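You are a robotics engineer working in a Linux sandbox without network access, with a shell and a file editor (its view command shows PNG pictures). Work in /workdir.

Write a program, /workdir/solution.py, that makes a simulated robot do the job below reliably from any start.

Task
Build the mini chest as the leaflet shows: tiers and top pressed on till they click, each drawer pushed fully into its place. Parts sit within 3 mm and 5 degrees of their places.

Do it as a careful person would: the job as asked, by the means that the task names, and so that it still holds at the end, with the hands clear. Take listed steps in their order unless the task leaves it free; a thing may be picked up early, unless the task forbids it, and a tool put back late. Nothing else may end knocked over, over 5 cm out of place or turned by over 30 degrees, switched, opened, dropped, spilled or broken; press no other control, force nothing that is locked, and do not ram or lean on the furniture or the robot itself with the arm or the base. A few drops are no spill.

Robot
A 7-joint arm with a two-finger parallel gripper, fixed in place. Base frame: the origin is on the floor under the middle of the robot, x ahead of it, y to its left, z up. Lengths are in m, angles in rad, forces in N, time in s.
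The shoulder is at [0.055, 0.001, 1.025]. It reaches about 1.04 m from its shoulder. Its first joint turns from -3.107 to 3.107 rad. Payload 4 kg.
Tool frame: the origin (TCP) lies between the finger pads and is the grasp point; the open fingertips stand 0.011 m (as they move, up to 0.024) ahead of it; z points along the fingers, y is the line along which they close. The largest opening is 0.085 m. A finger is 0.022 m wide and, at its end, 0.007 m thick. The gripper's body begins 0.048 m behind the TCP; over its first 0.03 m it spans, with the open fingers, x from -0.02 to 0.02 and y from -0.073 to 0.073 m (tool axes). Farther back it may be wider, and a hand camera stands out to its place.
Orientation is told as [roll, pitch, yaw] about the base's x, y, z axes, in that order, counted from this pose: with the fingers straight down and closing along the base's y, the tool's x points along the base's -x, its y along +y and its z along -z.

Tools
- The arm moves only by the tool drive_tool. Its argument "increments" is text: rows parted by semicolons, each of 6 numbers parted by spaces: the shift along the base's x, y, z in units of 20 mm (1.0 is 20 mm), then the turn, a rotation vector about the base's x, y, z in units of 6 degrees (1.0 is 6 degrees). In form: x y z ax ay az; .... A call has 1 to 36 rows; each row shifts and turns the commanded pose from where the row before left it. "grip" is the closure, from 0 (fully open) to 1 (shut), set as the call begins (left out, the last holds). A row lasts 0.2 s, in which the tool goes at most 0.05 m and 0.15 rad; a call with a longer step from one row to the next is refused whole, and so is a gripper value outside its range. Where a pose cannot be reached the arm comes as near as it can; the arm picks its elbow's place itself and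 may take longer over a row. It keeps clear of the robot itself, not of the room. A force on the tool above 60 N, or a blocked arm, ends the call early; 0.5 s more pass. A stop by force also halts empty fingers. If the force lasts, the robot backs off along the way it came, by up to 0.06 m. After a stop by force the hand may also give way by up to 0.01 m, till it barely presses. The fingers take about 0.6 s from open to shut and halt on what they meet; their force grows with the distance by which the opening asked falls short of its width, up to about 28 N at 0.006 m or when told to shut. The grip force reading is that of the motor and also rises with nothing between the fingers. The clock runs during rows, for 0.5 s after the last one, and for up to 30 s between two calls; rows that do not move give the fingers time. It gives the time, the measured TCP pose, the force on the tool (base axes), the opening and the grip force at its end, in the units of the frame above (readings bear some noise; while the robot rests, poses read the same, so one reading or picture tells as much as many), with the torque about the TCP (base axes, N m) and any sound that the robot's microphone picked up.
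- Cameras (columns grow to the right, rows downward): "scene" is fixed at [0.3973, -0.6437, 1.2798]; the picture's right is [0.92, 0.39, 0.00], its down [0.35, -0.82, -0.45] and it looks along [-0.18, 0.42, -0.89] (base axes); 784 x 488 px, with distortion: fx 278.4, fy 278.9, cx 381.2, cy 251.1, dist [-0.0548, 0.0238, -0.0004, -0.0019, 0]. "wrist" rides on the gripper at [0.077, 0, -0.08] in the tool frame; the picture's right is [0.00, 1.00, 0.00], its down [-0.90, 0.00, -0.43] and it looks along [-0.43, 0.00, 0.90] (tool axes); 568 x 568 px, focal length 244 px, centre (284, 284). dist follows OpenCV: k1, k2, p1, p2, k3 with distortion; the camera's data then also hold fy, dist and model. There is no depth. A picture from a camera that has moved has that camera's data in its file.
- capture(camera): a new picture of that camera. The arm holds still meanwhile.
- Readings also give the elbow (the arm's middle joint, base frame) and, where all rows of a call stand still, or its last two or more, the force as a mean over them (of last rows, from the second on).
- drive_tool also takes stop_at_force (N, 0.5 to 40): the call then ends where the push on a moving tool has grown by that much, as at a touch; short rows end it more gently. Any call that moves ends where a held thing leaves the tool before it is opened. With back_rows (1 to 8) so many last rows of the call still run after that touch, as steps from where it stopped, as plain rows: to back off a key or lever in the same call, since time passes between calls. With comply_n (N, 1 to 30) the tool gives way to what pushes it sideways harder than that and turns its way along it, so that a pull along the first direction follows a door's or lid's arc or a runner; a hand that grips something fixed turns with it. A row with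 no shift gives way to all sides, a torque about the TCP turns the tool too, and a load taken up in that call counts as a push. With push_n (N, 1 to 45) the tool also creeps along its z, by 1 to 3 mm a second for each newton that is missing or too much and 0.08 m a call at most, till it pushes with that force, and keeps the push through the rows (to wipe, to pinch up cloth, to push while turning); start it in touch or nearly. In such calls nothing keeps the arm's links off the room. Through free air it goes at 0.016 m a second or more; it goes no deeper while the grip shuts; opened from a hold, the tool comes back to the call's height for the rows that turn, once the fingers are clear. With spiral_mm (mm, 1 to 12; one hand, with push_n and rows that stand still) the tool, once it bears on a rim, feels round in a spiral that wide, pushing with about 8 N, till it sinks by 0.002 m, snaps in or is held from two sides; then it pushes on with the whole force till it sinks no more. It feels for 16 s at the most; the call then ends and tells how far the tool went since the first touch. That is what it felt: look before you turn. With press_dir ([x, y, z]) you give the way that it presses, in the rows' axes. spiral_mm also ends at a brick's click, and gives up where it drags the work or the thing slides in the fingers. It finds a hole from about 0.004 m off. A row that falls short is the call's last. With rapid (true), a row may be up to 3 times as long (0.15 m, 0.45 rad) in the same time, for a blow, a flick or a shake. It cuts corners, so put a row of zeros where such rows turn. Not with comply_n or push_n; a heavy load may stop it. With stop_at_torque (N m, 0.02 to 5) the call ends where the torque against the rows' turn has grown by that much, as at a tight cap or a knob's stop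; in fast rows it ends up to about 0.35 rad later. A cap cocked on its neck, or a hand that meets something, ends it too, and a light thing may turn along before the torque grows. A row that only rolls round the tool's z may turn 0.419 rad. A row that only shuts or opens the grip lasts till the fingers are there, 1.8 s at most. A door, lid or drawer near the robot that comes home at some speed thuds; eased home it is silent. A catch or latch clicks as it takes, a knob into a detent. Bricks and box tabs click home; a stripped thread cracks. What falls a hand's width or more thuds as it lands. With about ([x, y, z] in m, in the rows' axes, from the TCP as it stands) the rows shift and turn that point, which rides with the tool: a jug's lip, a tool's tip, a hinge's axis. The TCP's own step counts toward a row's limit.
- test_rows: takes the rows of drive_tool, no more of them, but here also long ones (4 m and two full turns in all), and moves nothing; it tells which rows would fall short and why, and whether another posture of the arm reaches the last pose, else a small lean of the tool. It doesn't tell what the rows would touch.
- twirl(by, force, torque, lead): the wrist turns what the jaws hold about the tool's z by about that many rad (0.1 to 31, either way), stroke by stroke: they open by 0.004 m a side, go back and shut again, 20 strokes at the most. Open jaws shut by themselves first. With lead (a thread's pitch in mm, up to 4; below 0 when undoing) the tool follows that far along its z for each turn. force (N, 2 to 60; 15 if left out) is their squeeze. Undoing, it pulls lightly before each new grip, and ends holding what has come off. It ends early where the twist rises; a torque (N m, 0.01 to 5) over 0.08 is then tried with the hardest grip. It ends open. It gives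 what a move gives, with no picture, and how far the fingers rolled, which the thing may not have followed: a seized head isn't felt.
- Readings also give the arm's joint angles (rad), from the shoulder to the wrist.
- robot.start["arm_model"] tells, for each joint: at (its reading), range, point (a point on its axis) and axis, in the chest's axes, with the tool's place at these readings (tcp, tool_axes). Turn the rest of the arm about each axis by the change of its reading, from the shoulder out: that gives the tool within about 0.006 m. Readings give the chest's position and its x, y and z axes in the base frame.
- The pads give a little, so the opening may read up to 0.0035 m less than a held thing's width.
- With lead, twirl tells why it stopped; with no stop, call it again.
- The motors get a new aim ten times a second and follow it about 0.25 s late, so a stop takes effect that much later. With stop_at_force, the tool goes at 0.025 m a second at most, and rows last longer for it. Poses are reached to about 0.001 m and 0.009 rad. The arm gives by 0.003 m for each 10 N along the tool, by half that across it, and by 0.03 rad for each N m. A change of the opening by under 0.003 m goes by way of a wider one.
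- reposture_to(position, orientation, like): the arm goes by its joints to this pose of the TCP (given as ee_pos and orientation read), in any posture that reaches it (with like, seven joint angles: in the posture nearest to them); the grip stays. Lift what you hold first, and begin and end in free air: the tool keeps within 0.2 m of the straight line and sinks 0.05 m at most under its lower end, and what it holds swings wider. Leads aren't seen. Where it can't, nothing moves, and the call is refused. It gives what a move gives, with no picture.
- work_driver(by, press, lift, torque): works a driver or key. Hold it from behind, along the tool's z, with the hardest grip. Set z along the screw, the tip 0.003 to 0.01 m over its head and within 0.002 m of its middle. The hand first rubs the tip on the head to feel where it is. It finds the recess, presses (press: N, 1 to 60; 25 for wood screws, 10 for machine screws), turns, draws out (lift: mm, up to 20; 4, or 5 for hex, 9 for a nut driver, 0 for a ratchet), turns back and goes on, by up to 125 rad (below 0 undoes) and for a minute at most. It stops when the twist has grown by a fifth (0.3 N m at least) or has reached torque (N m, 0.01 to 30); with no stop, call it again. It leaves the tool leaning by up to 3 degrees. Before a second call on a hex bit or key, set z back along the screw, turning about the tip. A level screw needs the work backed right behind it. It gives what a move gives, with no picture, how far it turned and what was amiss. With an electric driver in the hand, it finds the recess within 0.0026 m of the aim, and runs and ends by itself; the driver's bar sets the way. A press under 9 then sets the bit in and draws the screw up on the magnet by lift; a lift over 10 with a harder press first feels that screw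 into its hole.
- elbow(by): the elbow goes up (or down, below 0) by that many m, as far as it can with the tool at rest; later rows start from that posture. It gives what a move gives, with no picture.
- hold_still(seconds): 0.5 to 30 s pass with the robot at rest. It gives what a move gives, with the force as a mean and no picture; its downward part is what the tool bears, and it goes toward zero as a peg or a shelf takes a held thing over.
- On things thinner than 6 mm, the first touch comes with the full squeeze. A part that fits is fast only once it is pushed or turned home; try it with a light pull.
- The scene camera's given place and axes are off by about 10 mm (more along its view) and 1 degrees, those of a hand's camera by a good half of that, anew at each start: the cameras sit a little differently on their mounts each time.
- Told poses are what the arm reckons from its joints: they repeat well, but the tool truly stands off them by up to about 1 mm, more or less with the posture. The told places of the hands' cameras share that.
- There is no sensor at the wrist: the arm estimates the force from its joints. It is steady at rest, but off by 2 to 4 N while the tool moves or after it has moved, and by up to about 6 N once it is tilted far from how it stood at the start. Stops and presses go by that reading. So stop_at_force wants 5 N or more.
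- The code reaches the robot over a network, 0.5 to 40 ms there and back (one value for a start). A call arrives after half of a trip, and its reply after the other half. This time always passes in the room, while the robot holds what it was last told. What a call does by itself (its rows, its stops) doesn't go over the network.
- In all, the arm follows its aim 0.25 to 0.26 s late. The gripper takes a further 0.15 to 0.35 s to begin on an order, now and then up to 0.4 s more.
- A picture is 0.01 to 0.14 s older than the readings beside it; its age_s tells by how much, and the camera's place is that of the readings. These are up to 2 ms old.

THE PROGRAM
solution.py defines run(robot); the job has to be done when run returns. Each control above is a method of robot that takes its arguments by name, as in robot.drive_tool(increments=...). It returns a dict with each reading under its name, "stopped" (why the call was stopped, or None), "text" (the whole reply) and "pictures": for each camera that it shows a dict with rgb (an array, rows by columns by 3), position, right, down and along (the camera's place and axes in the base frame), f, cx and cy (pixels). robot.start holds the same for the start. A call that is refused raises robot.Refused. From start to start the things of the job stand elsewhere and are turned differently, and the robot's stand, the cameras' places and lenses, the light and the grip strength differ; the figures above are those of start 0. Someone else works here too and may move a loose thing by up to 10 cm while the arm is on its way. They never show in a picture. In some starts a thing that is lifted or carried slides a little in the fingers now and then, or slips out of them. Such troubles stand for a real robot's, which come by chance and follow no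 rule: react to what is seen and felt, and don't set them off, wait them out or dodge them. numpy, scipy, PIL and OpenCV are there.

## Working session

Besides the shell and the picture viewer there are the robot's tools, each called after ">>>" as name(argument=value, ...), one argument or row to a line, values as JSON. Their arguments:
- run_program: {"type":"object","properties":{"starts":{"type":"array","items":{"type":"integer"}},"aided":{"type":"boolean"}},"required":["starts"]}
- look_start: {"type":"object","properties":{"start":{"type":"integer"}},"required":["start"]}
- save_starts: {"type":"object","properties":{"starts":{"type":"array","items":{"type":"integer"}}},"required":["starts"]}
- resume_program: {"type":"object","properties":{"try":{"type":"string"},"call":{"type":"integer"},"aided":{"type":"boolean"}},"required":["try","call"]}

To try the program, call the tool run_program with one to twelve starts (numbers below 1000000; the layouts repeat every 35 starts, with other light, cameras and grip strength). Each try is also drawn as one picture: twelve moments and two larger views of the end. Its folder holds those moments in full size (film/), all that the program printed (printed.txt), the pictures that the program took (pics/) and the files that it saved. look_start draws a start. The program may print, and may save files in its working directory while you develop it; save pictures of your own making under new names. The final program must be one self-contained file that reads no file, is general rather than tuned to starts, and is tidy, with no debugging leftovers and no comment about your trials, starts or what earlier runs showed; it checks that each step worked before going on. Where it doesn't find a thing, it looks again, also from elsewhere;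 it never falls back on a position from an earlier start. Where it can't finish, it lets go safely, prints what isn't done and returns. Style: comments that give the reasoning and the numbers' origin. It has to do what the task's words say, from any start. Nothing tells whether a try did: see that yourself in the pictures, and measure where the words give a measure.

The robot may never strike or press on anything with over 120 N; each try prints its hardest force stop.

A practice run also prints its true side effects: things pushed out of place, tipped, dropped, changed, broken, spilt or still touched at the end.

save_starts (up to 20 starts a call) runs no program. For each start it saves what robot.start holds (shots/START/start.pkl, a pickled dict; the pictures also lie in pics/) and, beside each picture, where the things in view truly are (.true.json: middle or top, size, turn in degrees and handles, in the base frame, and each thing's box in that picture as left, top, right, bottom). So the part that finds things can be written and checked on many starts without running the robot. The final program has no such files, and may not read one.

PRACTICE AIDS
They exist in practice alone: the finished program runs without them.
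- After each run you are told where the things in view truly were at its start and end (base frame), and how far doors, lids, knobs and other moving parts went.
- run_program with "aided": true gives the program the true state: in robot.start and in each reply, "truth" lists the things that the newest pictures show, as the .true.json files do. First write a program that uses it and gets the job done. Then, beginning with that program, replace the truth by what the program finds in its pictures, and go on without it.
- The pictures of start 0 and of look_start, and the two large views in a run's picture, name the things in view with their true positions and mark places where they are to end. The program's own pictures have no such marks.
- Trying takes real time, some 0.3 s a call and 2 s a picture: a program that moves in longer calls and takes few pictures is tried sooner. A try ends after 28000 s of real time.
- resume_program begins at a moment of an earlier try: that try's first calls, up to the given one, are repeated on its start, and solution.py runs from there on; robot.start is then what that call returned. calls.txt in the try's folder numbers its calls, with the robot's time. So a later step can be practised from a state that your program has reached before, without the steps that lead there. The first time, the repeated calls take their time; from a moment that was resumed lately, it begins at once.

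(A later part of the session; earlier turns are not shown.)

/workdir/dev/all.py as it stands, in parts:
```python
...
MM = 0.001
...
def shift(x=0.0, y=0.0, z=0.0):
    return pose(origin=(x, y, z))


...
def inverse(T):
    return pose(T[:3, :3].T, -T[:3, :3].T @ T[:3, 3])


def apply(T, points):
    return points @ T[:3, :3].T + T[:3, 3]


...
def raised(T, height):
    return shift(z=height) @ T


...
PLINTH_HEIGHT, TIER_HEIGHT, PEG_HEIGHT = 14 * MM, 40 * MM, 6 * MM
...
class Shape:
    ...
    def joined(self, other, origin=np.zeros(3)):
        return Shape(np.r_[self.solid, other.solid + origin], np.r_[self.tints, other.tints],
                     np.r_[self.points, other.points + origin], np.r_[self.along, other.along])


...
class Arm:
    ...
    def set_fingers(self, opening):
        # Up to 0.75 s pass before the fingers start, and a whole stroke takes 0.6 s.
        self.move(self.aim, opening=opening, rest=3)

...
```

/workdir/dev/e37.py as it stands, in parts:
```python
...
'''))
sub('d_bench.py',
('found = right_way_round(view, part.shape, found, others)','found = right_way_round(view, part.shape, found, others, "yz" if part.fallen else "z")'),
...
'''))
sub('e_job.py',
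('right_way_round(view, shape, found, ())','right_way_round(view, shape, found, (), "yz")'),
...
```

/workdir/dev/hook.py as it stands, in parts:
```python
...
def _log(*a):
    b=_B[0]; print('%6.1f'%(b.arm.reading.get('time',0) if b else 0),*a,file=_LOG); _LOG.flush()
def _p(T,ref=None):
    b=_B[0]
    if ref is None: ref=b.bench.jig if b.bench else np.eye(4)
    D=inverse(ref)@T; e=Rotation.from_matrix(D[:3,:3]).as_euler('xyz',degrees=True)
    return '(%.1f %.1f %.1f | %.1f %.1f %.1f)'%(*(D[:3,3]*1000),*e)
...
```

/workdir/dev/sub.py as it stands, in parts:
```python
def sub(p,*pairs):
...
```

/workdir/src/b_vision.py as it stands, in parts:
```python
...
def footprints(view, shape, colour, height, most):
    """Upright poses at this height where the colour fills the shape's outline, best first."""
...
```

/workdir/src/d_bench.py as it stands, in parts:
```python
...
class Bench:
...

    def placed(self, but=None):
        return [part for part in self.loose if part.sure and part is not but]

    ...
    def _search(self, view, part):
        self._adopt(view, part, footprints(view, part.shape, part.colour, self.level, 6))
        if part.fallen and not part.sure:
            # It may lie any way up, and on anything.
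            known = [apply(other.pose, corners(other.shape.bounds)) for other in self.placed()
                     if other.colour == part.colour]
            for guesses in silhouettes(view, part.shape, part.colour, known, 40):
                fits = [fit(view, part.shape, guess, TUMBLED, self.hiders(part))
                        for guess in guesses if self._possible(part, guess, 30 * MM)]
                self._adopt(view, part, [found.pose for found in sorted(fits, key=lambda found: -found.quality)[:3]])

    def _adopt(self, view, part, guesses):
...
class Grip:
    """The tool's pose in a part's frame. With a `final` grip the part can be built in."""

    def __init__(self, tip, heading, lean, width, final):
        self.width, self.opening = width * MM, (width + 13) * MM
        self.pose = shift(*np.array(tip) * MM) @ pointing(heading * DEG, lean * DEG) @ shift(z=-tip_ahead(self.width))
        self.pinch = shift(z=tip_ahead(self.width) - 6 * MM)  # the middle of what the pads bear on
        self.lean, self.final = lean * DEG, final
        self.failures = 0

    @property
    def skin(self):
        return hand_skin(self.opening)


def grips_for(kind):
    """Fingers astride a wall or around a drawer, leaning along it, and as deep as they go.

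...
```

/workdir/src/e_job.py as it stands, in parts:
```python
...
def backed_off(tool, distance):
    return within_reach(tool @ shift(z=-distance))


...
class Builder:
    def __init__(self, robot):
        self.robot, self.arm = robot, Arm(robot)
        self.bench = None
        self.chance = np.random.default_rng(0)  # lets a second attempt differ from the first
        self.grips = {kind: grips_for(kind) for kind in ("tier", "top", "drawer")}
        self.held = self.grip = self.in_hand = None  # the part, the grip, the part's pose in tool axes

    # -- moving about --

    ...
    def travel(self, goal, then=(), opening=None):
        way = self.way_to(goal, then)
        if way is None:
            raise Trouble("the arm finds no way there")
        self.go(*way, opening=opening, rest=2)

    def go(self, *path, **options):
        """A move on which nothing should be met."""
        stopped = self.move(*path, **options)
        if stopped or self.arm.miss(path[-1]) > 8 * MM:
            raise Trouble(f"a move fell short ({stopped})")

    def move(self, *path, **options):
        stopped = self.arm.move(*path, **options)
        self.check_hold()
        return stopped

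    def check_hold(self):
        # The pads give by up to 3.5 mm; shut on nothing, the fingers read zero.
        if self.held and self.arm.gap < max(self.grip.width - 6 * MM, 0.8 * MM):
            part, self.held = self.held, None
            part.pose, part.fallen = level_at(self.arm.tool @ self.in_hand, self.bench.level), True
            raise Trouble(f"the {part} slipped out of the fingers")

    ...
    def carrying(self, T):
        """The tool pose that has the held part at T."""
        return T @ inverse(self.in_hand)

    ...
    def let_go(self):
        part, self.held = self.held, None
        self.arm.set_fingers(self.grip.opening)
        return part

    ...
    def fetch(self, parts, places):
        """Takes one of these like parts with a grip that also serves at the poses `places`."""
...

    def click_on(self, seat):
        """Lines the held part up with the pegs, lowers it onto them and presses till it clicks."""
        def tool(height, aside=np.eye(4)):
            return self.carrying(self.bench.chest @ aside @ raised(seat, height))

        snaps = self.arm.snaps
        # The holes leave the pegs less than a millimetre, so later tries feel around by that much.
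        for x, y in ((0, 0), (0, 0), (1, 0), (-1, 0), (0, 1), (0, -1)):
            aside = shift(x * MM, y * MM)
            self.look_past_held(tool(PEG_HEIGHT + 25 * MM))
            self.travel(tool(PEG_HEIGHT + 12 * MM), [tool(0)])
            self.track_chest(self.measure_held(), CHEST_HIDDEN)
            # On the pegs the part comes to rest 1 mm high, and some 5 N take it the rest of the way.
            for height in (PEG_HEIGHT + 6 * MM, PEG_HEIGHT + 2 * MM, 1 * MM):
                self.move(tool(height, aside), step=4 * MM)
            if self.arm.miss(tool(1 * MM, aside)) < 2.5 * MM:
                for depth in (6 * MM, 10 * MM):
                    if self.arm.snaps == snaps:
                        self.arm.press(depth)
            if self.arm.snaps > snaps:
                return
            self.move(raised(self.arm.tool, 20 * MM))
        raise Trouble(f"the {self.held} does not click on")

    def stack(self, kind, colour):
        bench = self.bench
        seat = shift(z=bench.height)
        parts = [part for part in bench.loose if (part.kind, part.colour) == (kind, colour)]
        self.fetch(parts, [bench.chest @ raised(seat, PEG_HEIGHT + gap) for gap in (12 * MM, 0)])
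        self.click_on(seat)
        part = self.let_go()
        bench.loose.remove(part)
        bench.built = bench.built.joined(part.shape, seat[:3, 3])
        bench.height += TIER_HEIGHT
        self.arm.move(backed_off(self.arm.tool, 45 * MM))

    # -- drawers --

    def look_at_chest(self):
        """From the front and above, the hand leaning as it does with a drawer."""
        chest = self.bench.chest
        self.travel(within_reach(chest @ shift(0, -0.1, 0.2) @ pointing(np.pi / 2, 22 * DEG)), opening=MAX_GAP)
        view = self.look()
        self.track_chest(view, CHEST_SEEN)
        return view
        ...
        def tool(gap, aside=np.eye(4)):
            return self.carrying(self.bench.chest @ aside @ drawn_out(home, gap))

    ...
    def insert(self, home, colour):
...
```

```bash
cd /workdir; cat > dev/e38.py <<'E'
import sys; sys.path.insert(0,'dev')
from sub import sub
sub('d_bench.py',
('''    def placed(self, but=None):
''','''    @property
    def seat(self):
        """Where the next tier or the top belongs."""
        return self.chest @ shift(z=self.height)

    def placed(self, but=None):
'''),
('''        self._adopt(view, part, footprints(view, part.shape, part.colour, self.level, 6))
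''','''        on_pegs = [self.seat] if part.fallen and part.kind != "drawer" else []
        self._adopt(view, part, footprints(view, part.shape, part.colour, self.level, 6) + on_pegs)
'''))
sub('e_job.py',
('''        self.held = self.grip = self.in_hand = None  # the part, the grip, the part's pose in tool axes
''','''        self.held = self.grip = self.in_hand = None  # the part, the grip, the part's pose in tool axes
        self.snaps_before = 0  # the clicks heard up to the last finished joint
'''),
('def click_on(self, seat):','def click_on(self):'),
('''self.carrying(self.bench.chest @ aside @ raised(seat, height))''','''self.carrying(self.bench.seat @ aside @ shift(z=height))'''),
(('    def stack(self, kind, colour):','    # -- drawers --'),'''    def stack(self, kind, colour):
        def fell_home():
            """A part that slips right above the pegs may click on by itself, and must not be lifted then."""
            return self.arm.snaps > self.snaps_before and np.linalg.norm((part.pose - bench.seat)[:3, 3]) < 5 * MM

        bench = self.bench
        part = next(part for part in bench.loose if (part.kind, part.colour) == (kind, colour))
        if not (part.sure and fell_home()):
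            self.fetch([part], [raised(bench.seat, PEG_HEIGHT + gap) for gap in (12 * MM, 0)])
            if not fell_home():
                self.click_on()
            self.let_go()
            self.arm.move(backed_off(self.arm.tool, 45 * MM))
        self.snaps_before = self.arm.snaps
        bench.loose.remove(part)
        bench.built = bench.built.joined(part.shape, np.array([0, 0, bench.height]))
        bench.height += TIER_HEIGHT

'''))
E
python3 dev/e38.py
cat > dev/x9.py <<'E'
# practice drops: open the fingers at chosen moments
_MAXTR=60
_rng=np.random.default_rng(int(_tm.time())); _done=set()
def _truth(b,tag,name):
    r=b.robot.capture(camera="scene"); t=r.get('truth'); t=t.get('things',[]) if isinstance(t,dict) else t or []
    _log('TRUTH',tag,[(np.round(apply(inverse(b.bench.jig),np.array(x['centre']))*1000),x.get('tilt')) for x in t if name in x['name']])
def _drop(b,T):
    _log('DROP',b.held,_p(T,b.bench.seat if b.held.kind!='drawer' else None)); b.go(b.carrying(T),rest=2)
    b.arm.set_fingers(b.grip.opening+.004); b.arm.move(backed_off(b.arm.tool,.05)); b.arm.set_fingers(0)
    _truth(b,'after drop',b.held.colour+' drawer' if b.held.kind!='top' else 'top'); b.check_hold()
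_lp=Builder.look_past_held
def _l2(b,tool):
    _lp(b,tool)
    if b.held not in _done:
        _done.add(b.held); k=_rng.choice([0,0,4,12,30]); a=_rng.uniform(0,6.28)
        T=b.bench.seat@shift(k*MM*np.cos(a),k*MM*np.sin(a),_rng.uniform(.02,.035)); b.travel(b.carrying(T)); _drop(b,T)
Builder.look_past_held=_l2
_cf2=Builder.chest_tilt
def _ct(b,view):
    r=_cf2(b,view)
    if b.held not in _done:
        _done.add(b.held); T=b.arm.tool@b.in_hand@shift(y=_rng.choice([-20,-8,0,10,25])*MM); _drop(b,T)
    return r
Builder.chest_tilt=_ct
E
dev/build.sh dev dev/x9.py
```

```text
1854 solution.py
```

>>> run_program(
  starts=[35,37,40,42],
  aided=true,
)

```text
start 35: the program ran to its end; ended at 821 s after 483 calls; force stops 1, the hardest at 102 N; side effects: none; picture: runs/036_start35/film.png
truly, at the start (base frame, m): little yellow drawer middle [0.238, -0.79, 0.744], turned -52.0 degrees; little white drawer middle [0.353, -0.395, 0.744], turned -57.0 degrees; little orange drawer middle [0.59, -0.248, 0.744], turned -25.0 degrees; little yellow drawer middle [0.488, -0.172, 0.744], turned 70.0 degrees; little white drawer middle [-0.005, -0.667, 0.741], turned -90.0 degrees; little orange drawer middle [0.102, -0.634, 0.744], turned -136.0 degrees; purple drawer tier middle [0.164, -0.526, 0.752], turned -132.0 degrees; teal drawer tier middle [0.719, -0.38, 0.75], turned -86.0 degrees; pink drawer tier middle [0.31, -0.645, 0.752], turned -135.0 degrees; trinket top middle [0.545, -0.41, 0.738], turned -45.0 degrees; blue project board middle [0.378, -0.47, 0.729], turned -135.0 degrees; drawer plinth middle [0.421, -0.512, 0.739], turned -135.0 degrees
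truly, at the end (base frame, m): little yellow drawer middle [0.223, -0.525, 0.744], turned -135.0 degrees; little white drawer middle [0.455, -0.301, 0.744], turned -45.0 degrees; little orange drawer middle [0.59, -0.248, 0.744], turned -25.0 degrees; little yellow drawer middle [0.377, -0.427, 0.755], turned -135.0 degrees; little white drawer middle [-0.005, -0.667, 0.741], turned -90.0 degrees; little orange drawer middle [0.103, -0.634, 0.744], turned -136.0 degrees; purple drawer tier middle [0.421, -0.513, 0.77], turned -136.0 degrees; teal drawer tier middle [0.424, -0.516, 0.81], turned -136.0 degrees; pink drawer tier middle [0.426, -0.518, 0.85], turned -136.0 degrees; trinket top middle [0.428, -0.52, 0.876], turned -135.0 degrees; blue project board middle [0.379, -0.47, 0.729], turned -135.0 degrees; drawer plinth middle [0.419, -0.511, 0.743], turned -136.0 degrees; mini chest leaflet middle [0.56, -0.682, 0.853], turned -137.0 degrees
purple tier: the purple tier slipped out of the fingers
teal tier: the teal tier slipped out of the fingers
pink tier: the pink tier slipped out of the fingers
top: the white top slipped out of the fingers
left drawer of row 1: the yellow drawer slipped out of the fingers
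left drawer of row 1: the yellow drawer lies otherwise than it seemed
left drawer of row 1: a move fell short (stopped in row 2: the force on the tool changed by as much as was asked; the commanded pose now lies on the row's line, as far along as the tool got)
left drawer of row 1: a move fell short (stopped in row 21: the force on the tool passed its limit at 102 N (the readings are from after the stop); the commanded pose is now the measured one)
left drawer of row 1: the yellow drawer does not sit in the fingers as it was taken
left drawer of row 1: the yellow drawer is not where it was
left drawer of row 1: a move fell short (None)
left drawer of row 1: a move fell short (None)
left drawer of row 1: no grip reaches the yellow drawer
left drawer of row 1: a move fell short (stopped in row 1: the force on the tool changed by as much as was asked; the commanded pose now lies on the row's line, as far along as the tool got)
left drawer of row 1: the yellow drawer lies otherwise than it seemed
left drawer of row 1: the yellow drawer slipped out of the fingers
Not done: left drawer of row 1, right drawer of row 1, left drawer of row 2, right drawer of row 2, left drawer of row 3, right drawer of row 3, last check
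joints 8 4

start 37: the program ran to its end; ended at 846 s after 488 calls; force stops 0; side effects: none; picture: runs/036_start37/film.png
truly, at the start (base frame, m): little yellow drawer middle [0.286, -0.821, 0.74], turned 20.0 degrees; little white drawer middle [0.507, -0.226, 0.744], turned -146.0 degrees; little orange drawer middle [0.68, -0.201, 0.744], turned -24.0 degrees; little yellow drawer middle [0.608, -0.077, 0.743], turned 137.0 degrees; little white drawer middle [0.254, -0.64, 0.744], turned 123.0 degrees; little orange drawer middle [0.425, -0.62, 0.744], turned 145.0 degrees; purple drawer tier middle [0.279, -0.474, 0.752], turned -32.0 degrees; teal drawer tier middle [0.766, -0.28, 0.752], turned -135.0 degrees; pink drawer tier middle [0.423, -0.324, 0.752], turned -157.0 degrees; trinket top middle [0.651, -0.375, 0.738], turned -45.0 degrees; blue project board middle [0.485, -0.435, 0.729], turned -135.0 degrees; drawer plinth middle [0.527, -0.477, 0.739], turned -135.0 degrees
truly, at the end (base frame, m): little yellow drawer middle [0.286, -0.821, 0.74], turned 20.0 degrees; little white drawer middle [0.41, -0.402, 0.763], turned -135.0 degrees; little orange drawer middle [0.68, -0.201, 0.744], turned -24.0 degrees; little yellow drawer middle [0.544, -0.451, 0.761], turned -134.0 degrees; little white drawer middle [0.461, -0.455, 0.759], turned -135.0 degrees; little orange drawer middle [0.425, -0.62, 0.744], turned 145.0 degrees; purple drawer tier middle [0.528, -0.478, 0.766], turned -135.0 degrees; teal drawer tier middle [0.528, -0.478, 0.806], turned -135.0 degrees; pink drawer tier middle [0.528, -0.478, 0.846], turned -135.0 degrees; trinket top middle [0.528, -0.478, 0.872], turned 45.0 degrees; blue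 project board middle [0.485, -0.435, 0.729], turned -135.0 degrees; drawer plinth middle [0.528, -0.478, 0.739], turned -135.0 degrees; mini chest leaflet middle [0.678, -0.634, 0.853], turned -136.0 degrees
purple tier: the purple tier slipped out of the fingers
teal tier: the teal tier slipped out of the fingers
pink tier: the pink tier slipped out of the fingers
top: the white top slipped out of the fingers
left drawer of row 1: the yellow drawer slipped out of the fingers
right drawer of row 1: the white drawer slipped out of the fingers
right drawer of row 1: the white drawer is not where it was
right drawer of row 1: the white drawer does not sit in the fingers as it was taken
right drawer of row 1: no white drawer is to be seen
right drawer of row 1: no white drawer is to be seen
right drawer of row 1: the white drawer lies otherwise than it seemed
right drawer of row 1: the white drawer lies otherwise than it seemed
right drawer of row 1: the white drawer lies otherwise than it seemed
right drawer of row 1: the white drawer does not sit in the fingers as it was taken
right drawer of row 1: the white drawer lies otherwise than it seemed
right drawer of row 1: the white drawer lies otherwise than it seemed
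right drawer of row 1: the white drawer lies otherwise than it seemed
Not done: right drawer of row 1, left drawer of row 2, right drawer of row 2, left drawer of row 3, right drawer of row 3, last check
joints 6 2

start 40: the program ran to its end; ended at 993 s after 559 calls; force stops 0; side effects: none; picture: runs/036_start40/film.png
truly, at the start (base frame, m): little yellow drawer middle [0.18, -0.712, 0.744], turned 47.0 degrees; little white drawer middle [0.434, -0.124, 0.744], turned -21.0 degrees; little orange drawer middle [0.558, -0.084, 0.744], turned 48.0 degrees; little yellow drawer middle [0.288, -0.287, 0.744], turned 63.0 degrees; little white drawer middle [0.043, -0.466, 0.744], turned -145.0 degrees; little orange drawer middle [0.015, -0.587, 0.742], turned -133.0 degrees; purple drawer tier middle [0.188, -0.407, 0.752], turned 62.0 degrees; teal drawer tier middle [0.598, -0.212, 0.752], turned 41.0 degrees; pink drawer tier middle [0.232, -0.59, 0.752], turned 122.0 degrees; trinket top middle [0.509, -0.304, 0.738], turned -45.0 degrees; drawer plinth middle [0.386, -0.406, 0.739], turned -135.0 degrees; blue project board middle [0.343, -0.364, 0.729], turned -135.0 degrees; mini chest leaflet middle [0.554, -0.544, 0.853], turned -134.0 degrees
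truly, at the end (base frame, m): little yellow drawer middle [0.18, -0.712, 0.744], turned 47.0 degrees; little white drawer middle [0.269, -0.334, 0.763], turned -135.0 degrees; little orange drawer middle [0.558, -0.084, 0.744], turned 48.0 degrees; little yellow drawer middle [0.403, -0.38, 0.761], turned -135.0 degrees; little white drawer middle [0.321, -0.385, 0.759], turned -135.0 degrees; little orange drawer middle [0.015, -0.587, 0.742], turned -133.0 degrees; purple drawer tier middle [0.386, -0.407, 0.766], turned -135.0 degrees; teal drawer tier middle [0.386, -0.407, 0.806], turned -135.0 degrees; pink drawer tier middle [0.386, -0.407, 0.846], turned -135.0 degrees; trinket top middle [0.386, -0.407, 0.872], turned 45.0 degrees; drawer plinth middle [0.386, -0.407, 0.739], turned -135.0 degrees; mini chest leaflet middle [0.554, -0.544, 0.853], turned -134.0 degrees; blue project board middle [0.343, -0.364, 0.729], turned -135.0 degrees
purple tier: the purple tier slipped out of the fingers
teal tier: the teal tier slipped out of the fingers
pink tier: the pink tier slipped out of the fingers
top: the white top slipped out of the fingers
left drawer of row 1: the yellow drawer slipped out of the fingers
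right drawer of row 1: the white drawer slipped out of the fingers
right drawer of row 1: the white drawer is not where it was
right drawer of row 1: the white drawer does not sit in the fingers as it was taken
right drawer of row 1: no white drawer is to be seen
right drawer of row 1: no grip reaches the white drawer
right drawer of row 1: no grip reaches the white drawer
right drawer of row 1: the white drawer is not where it was
right drawer of row 1: the white drawer is not where it was
right drawer of row 1: a move fell short (stopped in row 1: the force on the tool changed by as much as was asked; the commanded pose now lies on the row's line, as far along as the tool got)
right drawer of row 1: the white drawer lies otherwise than it seemed
right drawer of row 1: the white drawer does not sit in the fingers as it was taken
right drawer of row 1: the white drawer is not where it was
Not done: right drawer of row 1, left drawer of row 2, right drawer of row 2, left drawer of row 3, right drawer of row 3, last check
joints 8 4

start 42: the program ran to its end; ended at 1304 s after 788 calls; force stops 1, the hardest at 67 N; side effects: none; picture: runs/036_start42/film.png
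truly, at the start (base frame, m): little yellow drawer middle [0.138, -0.729, 0.744], turned 136.0 degrees; little white drawer middle [0.334, -0.187, 0.744], turned -164.0 degrees; little orange drawer middle [0.51, -0.17, 0.744], turned -53.0 degrees; little yellow drawer middle [0.422, -0.086, 0.744], turned -80.0 degrees; little white drawer middle [0.239, -0.347, 0.744], turned -48.0 degrees; little orange drawer middle [0.136, -0.334, 0.743], turned 141.0 degrees; purple drawer tier middle [0.076, -0.486, 0.752], turned -37.0 degrees; teal drawer tier middle [0.66, -0.321, 0.749], turned -100.0 degrees; pink drawer tier middle [0.231, -0.55, 0.752], turned 54.0 degrees; trinket top middle [0.474, -0.339, 0.738], turned -45.0 degrees; blue project board middle [0.308, -0.399, 0.729], turned -135.0 degrees; drawer plinth middle [0.35, -0.442, 0.739], turned -135.0 degrees
truly, at the end (base frame, m): little yellow drawer middle [0.366, -0.417, 0.752], turned -135.0 degrees; little white drawer middle [0.322, -0.46, 0.752], turned -136.0 degrees; little orange drawer middle [0.295, -0.343, 0.758], turned -136.0 degrees; little yellow drawer middle [0.435, -0.096, 0.744], turned -80.0 degrees; little white drawer middle [0.166, -0.474, 0.744], turned -46.0 degrees; little orange drawer middle [0.364, -0.412, 0.784], turned -134.0 degrees; purple drawer tier middle [0.398, -0.494, 0.783], turned -136.0 degrees; teal drawer tier middle [0.425, -0.522, 0.776], turned -136.0 degrees; pink drawer tier middle [0.453, -0.551, 0.77], turned -136.0 degrees; trinket top middle [0.471, -0.57, 0.766], turned 44.0 degrees; drawer plinth middle [0.288, -0.381, 0.739], turned -135.0 degrees; blue project board middle [0.321, -0.41, 0.729], turned -135.0 degrees; mini chest leaflet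 middle [0.529, -0.651, 0.853], turned -137.0 degrees
purple tier: the purple tier slipped out of the fingers
teal tier: the teal tier slipped out of the fingers
pink tier: the pink tier slipped out of the fingers
top: the white top slipped out of the fingers
left drawer of row 1: the yellow drawer slipped out of the fingers
left drawer of row 1: the yellow drawer lies otherwise than it seemed
left drawer of row 1: a move fell short (stopped in row 14: the force on the tool passed its limit at 67 N (the readings are from after the stop); the commanded pose is now the measured one)
right drawer of row 1: the white drawer slipped out of the fingers
left drawer of row 2: the orange drawer slipped out of the fingers
left drawer of row 2: the orange drawer slipped out of the fingers
left drawer of row 2: the orange drawer does not go fully home
left drawer of row 2: the orange drawer does not go fully home
left drawer of row 2: the orange drawer does not go fully home
left drawer of row 2: the orange drawer does not go fully home
left drawer of row 2: the orange drawer does not go fully home
left drawer of row 2: the orange drawer does not go fully home
left drawer of row 2: the orange drawer does not go fully home
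left drawer of row 2: the orange drawer does not go fully home
left drawer of row 2: the orange drawer does not go fully home
left drawer of row 2: the orange drawer does not go fully home
Not done: left drawer of row 2, right drawer of row 2, left drawer of row 3, right drawer of row 3, last check
joints 4 1
```

```bash
cd /workdir; for d in runs/036_*; do echo == $d; grep -E "PRINT|DROP|TRUTH|Error|HEARD" $d/log.txt | sed 's/array//g; s/TRUTH after drop//' | cut -c1-130 | head -60; done
```

```text
== runs/036_start35
  90.4 DROP purple tier (0.0 0.0 26.3 | 0.0 0.0 0.0)
  96.1  [(([ 1.,  0., 39.]), 0)]
  96.1 PRINT purple tier: the purple tier slipped out of the fingers
 131.0 HEARD snap
 154.4 DROP teal tier (-1.8 -29.9 20.8 | 0.0 0.0 0.0)
 160.1  [(([ -1., -27.,  84.]), 7)]
 160.1 PRINT teal tier: the teal tier slipped out of the fingers
 185.5 HEARD snap
 208.3 DROP pink tier (-1.3 -11.9 26.9 | 0.0 0.0 0.0)
 214.1  [(([ -1., -12., 124.]), 0)]
 214.1 PRINT pink tier: the pink tier slipped out of the fingers
 236.4 HEARD snap
 267.5 DROP white top (-29.7 -4.4 32.3 | 0.0 0.0 0.0)
 273.2  [(([-28.,  -6., 148.]), 3)]
 273.2 PRINT top: the white top slipped out of the fingers
 307.9 HEARD snap
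 362.6 DROP yellow drawer (-30.9 -57.7 19.6 | -0.1 0.1 0.5)
 369.0  [(([326.,  66.,  16.]), 0), (([-31., -65.,  31.]), 8)]
 369.0 PRINT left drawer of row 1: the yellow drawer slipped out of the fingers
 394.6 PRINT left drawer of row 1: the yellow drawer lies otherwise than it seemed
 428.6 PRINT left drawer of row 1: a move fell short (stopped in row 2: the force on the tool changed by as much as was asked; the
 544.2 HEARD pop, pop
 549.1 PRINT left drawer of row 1: a move fell short (stopped in row 21: the force on the tool passed its limit at 102 N (the read
 556.4 PRINT left drawer of row 1: the yellow drawer does not sit in the fingers as it was taken
 624.3 PRINT left drawer of row 1: the yellow drawer is not where it was
 631.8 HEARD pop
 641.4 PRINT left drawer of row 1: a move fell short (None)
 641.4 HEARD snap
 646.6 PRINT left drawer of row 1: a move fell short (None)
 695.8 PRINT left drawer of row 1: no grip reaches the yellow drawer
 701.3 HEARD snap
 714.7 HEARD snap, pop
 719.1 HEARD snap
 720.3 PRINT left drawer of row 1: a move fell short (stopped in row 1: the force on the tool changed by as much as was asked; the
 740.6 PRINT left drawer of row 1: the yellow drawer lies otherwise than it seemed
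 809.8 DROP yellow drawer (-30.0 -84.5 17.4 | -0.3 -0.0 0.3)
 816.8  [(([ 149., -131.,   16.]), 0), (([-29., -92.,  27.]), 19)]
 816.8 PRINT left drawer of row 1: the yellow drawer slipped out of the fingers
 820.8 PRINT Not done: left drawer of row 1, right drawer of row 1, left drawer of row 2, right drawer of row 2, left drawer of ro
== runs/036_start37
  91.4 DROP purple tier (-0.0 0.0 25.5 | 0.0 0.0 0.0)
  97.2  [(([-0., -0., 39.]), 0)]
  97.2 PRINT purple tier: the purple tier slipped out of the fingers
 123.2 HEARD snap
 147.9 DROP teal tier (-0.0 0.0 34.8 | 0.0 0.0 0.0)
 153.6  [(([-0., -0., 79.]), 0)]
 153.6 PRINT teal tier: the teal tier slipped out of the fingers
 175.2 HEARD snap
 198.2 DROP pink tier (2.7 -11.7 24.6 | 0.0 0.0 0.0)
 204.0  [(([  3., -12., 124.]), 0)]
 204.0 PRINT pink tier: the pink tier slipped out of the fingers
 226.1 HEARD snap
 251.2 DROP white top (-0.0 0.0 20.3 | 0.0 0.0 0.0)
 256.9  [(([ -1.,  -1., 146.]), 0)]
 256.9 PRINT top: the white top slipped out of the fingers
 283.7 HEARD snap
 327.2 DROP yellow drawer (-30.4 -101.4 18.8 | -0.3 -0.1 -0.0)
 333.6  [(([414.,  71.,  12.]), 7), (([ -30., -111.,   16.]), 0)]
 333.6 PRINT left drawer of row 1: the yellow drawer slipped out of the fingers
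 413.0 DROP white drawer (29.4 -55.0 18.3 | -0.2 0.1 -0.6)
 419.6  [(([-164., -191.,   16.]), 0), (([ 29., -64.,  31.]), 9)]
 419.6 PRINT right drawer of row 1: the white drawer slipped out of the fingers
 443.6 PRINT right drawer of row 1: the white drawer is not where it was
 478.8 HEARD pop
 480.4 PRINT right drawer of row 1: the white drawer does not sit in the fingers as it was taken
 480.4 HEARD snap
 572.0 PRINT right drawer of row 1: no white drawer is to be seen
 653.8 PRINT right drawer of row 1: no white drawer is to be seen
 668.8 PRINT right drawer of row 1: the white drawer lies otherwise than it seemed
 697.6 PRINT right drawer of row 1: the white drawer lies otherwise than it seemed
 723.1 PRINT right drawer of row 1: the white drawer lies otherwise than it seemed
 744.7 HEARD pop
 746.2 PRINT right drawer of row 1: the white drawer does not sit in the fingers as it was taken
 746.2 HEARD snap
 761.5 PRINT right drawer of row 1: the white drawer lies otherwise than it seemed
 785.1 PRINT right drawer of row 1: the white drawer lies otherwise than it seemed
 835.6 PRINT right drawer of row 1: the white drawer lies otherwise than it seemed
 846.0 PRINT Not done: right drawer of row 1, left drawer of row 2, right drawer of row 2, left drawer of row 3, right drawer of r
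== runs/036_start40
  68.5 DROP purple tier (-0.0 0.0 25.5 | 0.0 0.0 0.0)
  74.5  [(([ 0., -1., 38.]), 0)]
  74.5 PRINT purple tier: the purple tier slipped out of the fingers
 100.2 HEARD snap
 125.7 DROP teal tier (-0.0 0.0 34.8 | 0.0 0.0 0.0)
 131.3  [(([ 0., -1., 78.]), 0)]
 131.3 PRINT teal tier: the teal tier slipped out of the fingers
 164.4 HEARD snap
 188.2 DROP pink tier (2.7 -11.7 24.6 | 0.0 0.0 0.0)
 193.9  [(([  4., -13., 123.]), 0)]
 193.9 PRINT pink tier: the pink tier slipped out of the fingers
 220.2 HEARD snap
 243.7 DROP white top (0.0 -0.0 20.3 | 0.0 0.0 0.0)
 249.4  [(([ -1.,  -0., 145.]), 0)]
 249.4 PRINT top: the white top slipped out of the fingers
 275.3 HEARD snap
 337.1 DROP yellow drawer (-29.7 -101.2 18.4 | 0.1 0.3 0.7)
 343.5  [(([362.,  68.,  15.]), 0), (([ -30., -108.,   15.]), 0)]
 343.5 PRINT left drawer of row 1: the yellow drawer slipped out of the fingers
 409.3 DROP white drawer (29.3 -54.6 19.4 | 0.0 0.1 -0.1)
 416.0  [(([ 29., -62.,  30.]), 9)]
 416.0 PRINT right drawer of row 1: the white drawer slipped out of the fingers
 445.0 PRINT right drawer of row 1: the white drawer is not where it was
 487.9 HEARD pop
 489.6 PRINT right drawer of row 1: the white drawer does not sit in the fingers as it was taken
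 489.6 HEARD snap
 494.9 HEARD pop
 496.6 HEARD snap
 583.3 PRINT right drawer of row 1: no white drawer is to be seen
 659.6 PRINT right drawer of row 1: no grip reaches the white drawer
 669.6 PRINT right drawer of row 1: no grip reaches the white drawer
 703.2 PRINT right drawer of row 1: the white drawer is not where it was
 782.5 PRINT right drawer of row 1: the white drawer is not where it was
 842.9 PRINT right drawer of row 1: a move fell short (stopped in row 1: the force on the tool changed by as much as was asked; th
 856.5 PRINT right drawer of row 1: the white drawer lies otherwise than it seemed
 910.0 HEARD pop
 911.7 PRINT right drawer of row 1: the white drawer does not sit in the fingers as it was taken
 911.7 HEARD snap
 917.8 HEARD pop
 919.4 HEARD snap
 986.6 PRINT right drawer of row 1: the white drawer is not where it was
 992.7 PRINT Not done: right drawer of row 1, left drawer of row 2, right drawer of row 2, left drawer of row 3, right drawer of r
== runs/036_start42
  76.7 DROP purple tier (-18.0 -24.0 29.2 | 0.0 0.0 0.0)
  82.4  [(([-11., -20.,  41.]), 3)]
  82.4 PRINT purple tier: the purple tier slipped out of the fingers
 115.7 HEARD snap
 140.2 DROP teal tier (-3.4 -2.1 34.5 | 0.0 0.0 0.0)
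 146.1  [(([-4., -2., 84.]), 0)]
 146.1 PRINT teal tier: the teal tier slipped out of the fingers
 167.9 HEARD snap
 193.7 DROP pink tier (6.0 10.4 30.1 | 0.0 0.0 0.0)
 199.7  [(([  6.,   9., 124.]), 0)]
 199.7 PRINT pink tier: the pink tier slipped out of the fingers
 226.8 HEARD snap
 258.5 DROP white top (-0.0 -0.0 30.0 | 0.0 0.0 0.0)
 264.2  [(([ -0.,  -1., 146.]), 0)]
 264.2 PRINT top: the white top slipped out of the fingers
 291.3 HEARD snap
 357.7 DROP yellow drawer (-30.3 -70.8 18.7 | -0.2 -0.1 -0.2)
 364.5  [(([-30., -79.,  29.]), 8), (([-302., -201.,   16.]), 0)]
 364.5 PRINT left drawer of row 1: the yellow drawer slipped out of the fingers
 388.2 PRINT left drawer of row 1: the yellow drawer lies otherwise than it seemed
 417.1 HEARD pop
 421.4 PRINT left drawer of row 1: a move fell short (stopped in row 14: the force on the tool passed its limit at 67 N (the readi
 578.3 DROP white drawer (30.1 -100.8 19.3 | -0.3 -0.0 0.1)
 585.5  [(([  29., -107.,   30.]), 0), (([ 153., -108.,   16.]), 0)]
 585.5 PRINT right drawer of row 1: the white drawer slipped out of the fingers
 749.3 DROP orange drawer (-30.7 -100.9 58.7 | -0.1 0.3 -0.5)
 755.6  [(([ -31., -109.,   30.]), 0), (([  72., -218.,   13.]), 12)]
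 755.6 PRINT left drawer of row 2: the orange drawer slipped out of the fingers
 799.0 DROP orange drawer (-30.8 -56.6 58.9 | 0.1 -0.1 0.1)
 805.3  [(([ -31., -109.,   30.]), 0), (([-31., -64.,  61.]), 0)]
 805.3 PRINT left drawer of row 2: the orange drawer slipped out of the fingers
 903.3 PRINT left drawer of row 2: the orange drawer does not go fully home
 957.8 PRINT left drawer of row 2: the orange drawer does not go fully home
1033.6 PRINT left drawer of row 2: the orange drawer does not go fully home
1066.0 PRINT left drawer of row 2: the orange drawer does not go fully home
1096.4 PRINT left drawer of row 2: the orange drawer does not go fully home
1143.5 PRINT left drawer of row 2: the orange drawer does not go fully home
1187.7 PRINT left drawer of row 2: the orange drawer does not go fully home
1217.6 PRINT left drawer of row 2: the orange drawer does not go fully home
1247.7 PRINT left drawer of row 2: the orange drawer does not go fully home
1298.8 PRINT left drawer of row 2: the orange drawer does not go fully home
1303.8 PRINT Not done: left drawer of row 2, right drawer of row 2, left drawer of row 3, right drawer of row 3, last check
```

```bash
cd /workdir; awk '$1>369 && $1<560' runs/036_start35/log.txt | grep -v " test \|q 0\.[0-4]" | cut -c1-200 | head -90
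```

```text
 371.1   move 1 {'rest': 0} at [ -29.9 -114.2  350.3] err [0.5 0.5 0.3] F [ 0.6 -1.8  1.3] gap 0.0 q [ 1.1 -0.5  1.  -2.6]   2.8s
 373.1   move 1 {} at [ -34.  -197.6  350.4] err [-0.6  0.3  0.4] F [ 0.4 -1.3  2.5] gap 0.0 q [ 0.7  0.1  0.7 -3.1]   2.6s
 382.7 REPOSTURE True [-0.906, -0.065, 0.058, 1.953, -0.003, 0.731, 0.016] None 1
 386.5   move 10 {'opening': 0.085, 'rest': 2} at [ -30.9 -154.   219.5] err [ 0.2  0.1 -0.5] F [-2.5 -0.8 -0.2] gap 0.0853 q [-0.   0.   1.1  0.2]   3.6s
 386.5 view 39
 386.5     meas white drawer q 0.84 vis 1.00 fill 1.00 (-179.6 -125.4 0.3 | 0.1 0.1 90.3) 
 386.5     meas orange drawer q 0.82 vis 0.50 fill 0.98 (-312.5 -68.7 -0.0 | 0.0 -0.0 109.5) 
 386.5     meas yellow drawer q 0.71 vis 0.71 fill 0.96 (-31.8 -62.0 0.5 | 0.3 0.0 0.6) search
 386.5 TAKE yellow drawer (-31.8 -62.0 0.5 | 0.3 0.0 0.6) grip w 54 lean 22.5 final True
 394.6   move 31 {'opening': 0.085, 'rest': 2} at [ -30.9 -100.3   84.8] err [ 0.5 -0.7  0.3] F [ 0.4 -1.8  1.9] gap 0.0853 q [ 0.4 -1.1  0.3 -1.9]   7.5s
 394.6 view 40
 394.6     meas yellow drawer q 0.61 vis 0.75 fill 0.95 (-33.1 -60.1 11.0 | 1.9 1.5 2.4) 
 394.6     meas yellow drawer q 0.80 vis 0.74 fill 1.00 (-30.9 -57.6 16.7 | 8.6 -0.2 0.5) 
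 394.6     meas white drawer q 0.75 vis 0.48 fill 0.99 (-180.3 -124.6 0.5 | -0.1 -0.0 89.9) 
 394.6 PRINT left drawer of row 1: the yellow drawer lies otherwise than it seemed
 397.1   move 1 {'rest': 0} at [ -30.8 -101.7  350.1] err [ 0.1 -1.4  0.1] F [-0.8 -0.4  1.3] gap 0.0853 q [ 0.9 -0.4  1.  -2.6]   2.5s
 398.8   move 1 {} at [ -32.9 -198.5  349.7] err [ 0.5 -0.6 -0.3] F [ 0.1 -3.3  0.3] gap 0.0853 q [ 0.7  0.1  0.7 -3. ]   1.8s
 408.4 REPOSTURE True [-0.906, -0.065, 0.058, 1.953, 0.0, 0.73, 0.012] None 0
 408.4 TAKE yellow drawer (-30.9 -57.6 16.7 | 8.6 -0.2 0.5) grip w 54 lean 22.5 final True
 417.0   move 35 {'opening': 0.085, 'rest': 2} at [-30.8 -99.3  95.8] err [-0.2 -0.2  0.9] F [ 1.1 -3.   0.3] gap 0.0853 q [-0.4 -0.9 -0.2 -2. ]   9.5s
 417.0 view 41
 417.0     meas yellow drawer q 0.84 vis 0.74 fill 1.00 (-30.7 -57.5 16.9 | 8.7 -0.3 0.4) 
 418.5   move 1 {'opening': 0.067, 'rest': 3} at [ -30.7 -122.    79.1] err [-0.1  0.2  0.5] F [ 0.9 -2.2 -0.1] gap 0.0673 q [-0.6 -0.8 -0.3 -2. ]   1.4s
 421.1   move 1 {'stop_at_force': 9} at [-31.3 -99.4  40. ] err [-0.7 -0.4 -0.1] F [ 0.4 -2.4  2. ] gap 0.0673 q [-0.6 -0.7 -0.4 -2. ]   2.4s
 422.8   move 1 {'opening': 0, 'rest': 3} at [-30.9 -99.5  40.3] err [-0.  -0.3  0.3] F [-0.  -2.4  2. ] gap 0.0541 q [-0.6 -0.7 -0.4 -2. ]   2.5s
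 427.1   move 6 {'opening': None, 'rest': 2} at [ -30.6 -140.8   68.9] err [-0.2  0.8  0.3] F [-0.  -1.7 -0.5] gap 0.0541 q [-0.1 -0.9  0.1 -2. ]   9.1s
 428.6   move 1 {'stop_at_force': 9} at [ -30.2 -139.    59.5] err [ 0.2  2.6 10.9] F [-0.6 -1.6  2.4] gap 0.0541 q [-0.2 -0.9 -0.1 -2. ]  stopped in row 2: the force on the tool changed by as much as
 428.6 PRINT left drawer of row 1: a move fell short (stopped in row 2: the force on the tool changed by as much as was asked; the commanded pose now lies on the row's line, as far along as the tool g
 428.6 view 42
 428.6     held q 0.82 vis 0.94 (3.8 12.3 -6.4 | 140.3 1.1 0.8) in chest (-26.5 -87.3 23.9 | 141.5 0.8 0.8) 0.48 0.12 0.09 0.14 0.18 0.48 0.48 0.22 0.61 0.39 0.21 0.21 0.71 0.82
 428.6 PUT yellow drawer []
 434.6   move 2 {'stop_at_force': 6} at [ -30.3 -139.2   85.9] err [-0.1 -0.2 -0.3] F [ 0.7 -2.3 -3.9] gap 0.0541 q [-0.  -0.9  0.1 -2. ]   11.2s
 437.1   move 1 {'opening': 0.067, 'rest': 3} at [ -29.9 -140.4   85.5] err [ 0.3 -1.3 -0.6] F [-0.3 -1.6  2.3] gap 0.0666 q [-0.  -0.9  0.1 -2. ]   4.6s
 438.2   move 1 {} at [ -30.1 -158.5  125.9] err [-0.2 -0.2 -0.9] F [ 0.2 -1.9  0.9] gap 0.0666 q [ 0.2 -0.9  0.2 -2.1]   1.7s
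 445.6   move 32 {'opening': 0.085, 'rest': 2} at [ -26.  -166.6  220.9] err [ 0.5 -1.1  0.9] F [-0.1 -0.1  0. ] gap 0.0853 q [-0.3  0.1  1.1  0.1]   5.2s
 445.6 view 43
 445.6     meas yellow drawer q 0.68 vis 1.00 fill 0.92 (-39.2 -118.2 31.5 | 85.8 10.7 84.6) search
 445.6     meas yellow drawer q 0.54 vis 1.00 fill 0.89 (-55.3 -110.0 50.2 | 111.1 -3.2 86.5) search
 445.6     meas white drawer q 0.87 vis 1.00 fill 1.00 (-179.5 -125.4 1.4 | 0.0 0.1 90.4) search
 452.2   move 13 {'opening': 0.085, 'rest': 2} at [-311.3 -146.6  220.1] err [ 0.7 -0.4  0.1] F [-0.7 -0.6  0.8] gap 0.0853 q [-0.3  0.2  1.2 -0.6]   2.3s
 452.2 view 44
 452.2     meas white drawer q 0.81 vis 1.00 fill 0.99 (-179.3 -125.2 0.1 | -0.0 -0.0 90.3) 
 452.2     meas yellow drawer q 0.74 vis 0.57 fill 0.87 (-22.7 -102.8 4.3 | 9.1 3.2 -4.8) search
 452.2     meas orange drawer q 0.90 vis 1.00 fill 1.00 (-312.0 -69.0 1.1 | 0.0 -0.0 109.9) search
 459.8   move 22 {'opening': 0.085, 'rest': 2} at [284.5 -63.9 220.1] err [-0.1 -1.   0.1] F [-1.6 -1.   2.7] gap 0.0853 q [-0.2  0.2  1.7  0.6]   3.4s
 459.8 view 45
 459.8     meas yellow drawer q 0.89 vis 1.00 fill 0.97 (319.9 67.7 0.6 | 0.2 0.1 82.6) search
 459.8     meas white drawer q 0.88 vis 0.69 fill 1.00 (406.0 -188.7 -1.0 | 3.1 4.4 45.7) search
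 459.8     meas orange drawer q 0.86 vis 1.00 fill 0.99 (310.8 -134.7 0.6 | -0.1 0.2 -0.7) search
 466.0   move 17 {'opening': 0.085, 'rest': 2} at [ 333.  -114.9  250.5] err [ 0.1 -0.6  0.5] F [-1.8 -1.3  1.5] gap 0.0853 q [-0.4  0.3  1.7  2.2]   3.4s
 466.0 view 46
 466.0     meas yellow drawer q 0.89 vis 1.00 fill 0.99 (319.8 68.6 0.0 | 0.0 -0.0 82.6) 
 466.0     meas white drawer q 0.83 vis 1.00 fill 1.00 (404.7 -188.5 -3.0 | 5.2 5.5 45.5) 
 466.0     meas orange drawer q 0.84 vis 1.00 fill 0.99 (311.6 -134.4 0.7 | -0.5 -1.7 -1.2) 
 469.4   move 9 {'opening': 0.085, 'rest': 2} at [177.5 -40.2 250.1] err [ 0.5 -0.2  0.1] F [-1.  -2.5  0.6] gap 0.0853 q [-0.4  0.3  1.6  1.9]   1.7s
 469.4 view 47
 469.4     meas yellow drawer q 0.83 vis 1.00 fill 0.99 (321.0 68.3 -0.0 | -0.0 0.0 82.5) 
 469.4     meas white drawer q 0.84 vis 0.62 fill 0.98 (406.0 -189.3 -2.6 | 3.5 5.2 44.6) 
 469.4     meas orange drawer q 0.87 vis 1.00 fill 0.99 (311.5 -134.1 -0.0 | -0.0 -0.0 -0.9) 
 473.4   move 11 {'opening': 0.085, 'rest': 2} at [-62.7 -40.  250.1] err [0.3 0.  0.1] F [-1.4 -2.4  1.7] gap 0.0853 q [-0.5  0.3  1.4  1.4]   1.9s
 473.4 view 48
 473.4     meas white drawer q 0.83 vis 1.00 fill 0.99 (-180.1 -125.0 0.4 | 0.1 0.0 90.2) 
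 477.3   move 11 {'opening': 0.085, 'rest': 2} at [-282.7  -40.4  250.6] err [ 0.3 -0.4  0.6] F [-0.5 -1.5  0.5] gap 0.0853 q [-0.4  0.3  1.5  1.1]   1.8s
 477.3 view 49
 477.3     meas white drawer q 0.82 vis 1.00 fill 0.99 (-179.2 -125.3 0.1 | -0.0 -0.0 90.4) 
 477.3     meas orange drawer q 0.86 vis 1.00 fill 0.99 (-311.7 -69.2 0.0 | 0.0 0.2 109.8) 
 477.3     meas yellow drawer q 0.50 vis 1.00 fill 0.96 (-23.2 -119.3 1.9 | 12.4 -7.6 83.5) search
 482.6   move 17 {'opening': 0.085, 'rest': 2} at [-400.5   -7.1  189.1] err [-0.5 -0.1 -0.9] F [-1.3 -2.4  1.1] gap 0.0853 q [-0.1  0.1  1.5 -0.5]   2.2s
 482.6 view 50
 482.6     meas white drawer q 0.85 vis 0.73 fill 0.99 (-178.6 -125.4 0.1 | -0.1 -0.0 90.4) 
 482.6     meas orange drawer q 0.91 vis 1.00 fill 0.99 (-311.3 -69.2 0.1 | 0.0 0.1 109.8) 
 486.3   move 12 {'opening': 0.085, 'rest': 2} at [-133.3   -7.3  190.3] err [ 0.  -0.3  0.3] F [-2.  -3.   1.7] gap 0.0853 q [-0.1  0.1  1.3 -0.1]   1.9s
 486.3 view 51
 486.3     meas white drawer q 0.89 vis 1.00 fill 0.99 (-179.1 -125.9 0.2 | 0.0 0.0 89.9) 
 486.3     meas orange drawer q 0.83 vis 1.00 fill 0.98 (-312.1 -69.5 0.1 | 0.0 -0.0 110.0) 
 490.1   move 12 {'opening': 0.085, 'rest': 2} at [133.5  -7.2 190. ] err [ 0.1 -0.2  0. ] F [-2.2  0.4  2.4] gap 0.0853 q [-0.1  0.1  1.5  0.3]   1.6s
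 490.1 view 52
 490.1     meas yellow drawer q 0.73 vis 0.96 fill 0.99 (321.2 67.8 0.3 | -0.0 -0.1 82.8) 
 493.6   move 11 {'opening': 0.085, 'rest': 2} at [333.5 -88.3 190.1] err [-0.  -0.3  0.1] F [-2.4 -1.6  0.6] gap 0.0853 q [-0.1  0.1  1.6  0.7]   1.5s
 493.6 view 53
 493.6     meas yellow drawer q 0.86 vis 0.71 fill 0.95 (320.4 67.9 0.3 | 0.0 0.0 82.6) 
 493.6     meas white drawer q 0.78 vis 1.00 fill 0.98 (405.5 -189.0 -3.0 | 4.9 4.6 45.3) 
 493.6     meas orange drawer q 0.82 vis 1.00 fill 0.99 (310.9 -134.8 0.1 | -0.0 0.0 -0.7) 
 497.0   move 9 {'opening': 0.085, 'rest': 2} at [ 399.9 -226.9  190.5] err [-0.1  0.1  0.5] F [-3.3 -0.1  0.9] gap 0.0853 q [-0.2  0.1  1.4  0.8]   1.3s
 497.0 view 54
 497.0     meas white drawer q 0.83 vis 1.00 fill 1.00 (405.2 -188.1 -2.2 | 5.9 4.4 45.4) 
 497.0     meas orange drawer q 0.87 vis 1.00 fill 0.99 (311.0 -134.3 0.6 | 0.0 0.0 -0.8) 
 500.8   move 12 {'opening': 0.085, 'rest': 2} at [ 133.3 -227.2  189.6] err [-0.  -0.2 -0.4] F [-0.7 -1.7  1.4] gap 0.0853 q [-0.2  0.1  1.   0.5]   1.7s
 500.8 view 55
 500.8     meas orange drawer q 0.87 vis 0.98 fill 0.99 (311.8 -134.3 0.5 | 0.1 -0.1 -0.9) 
```

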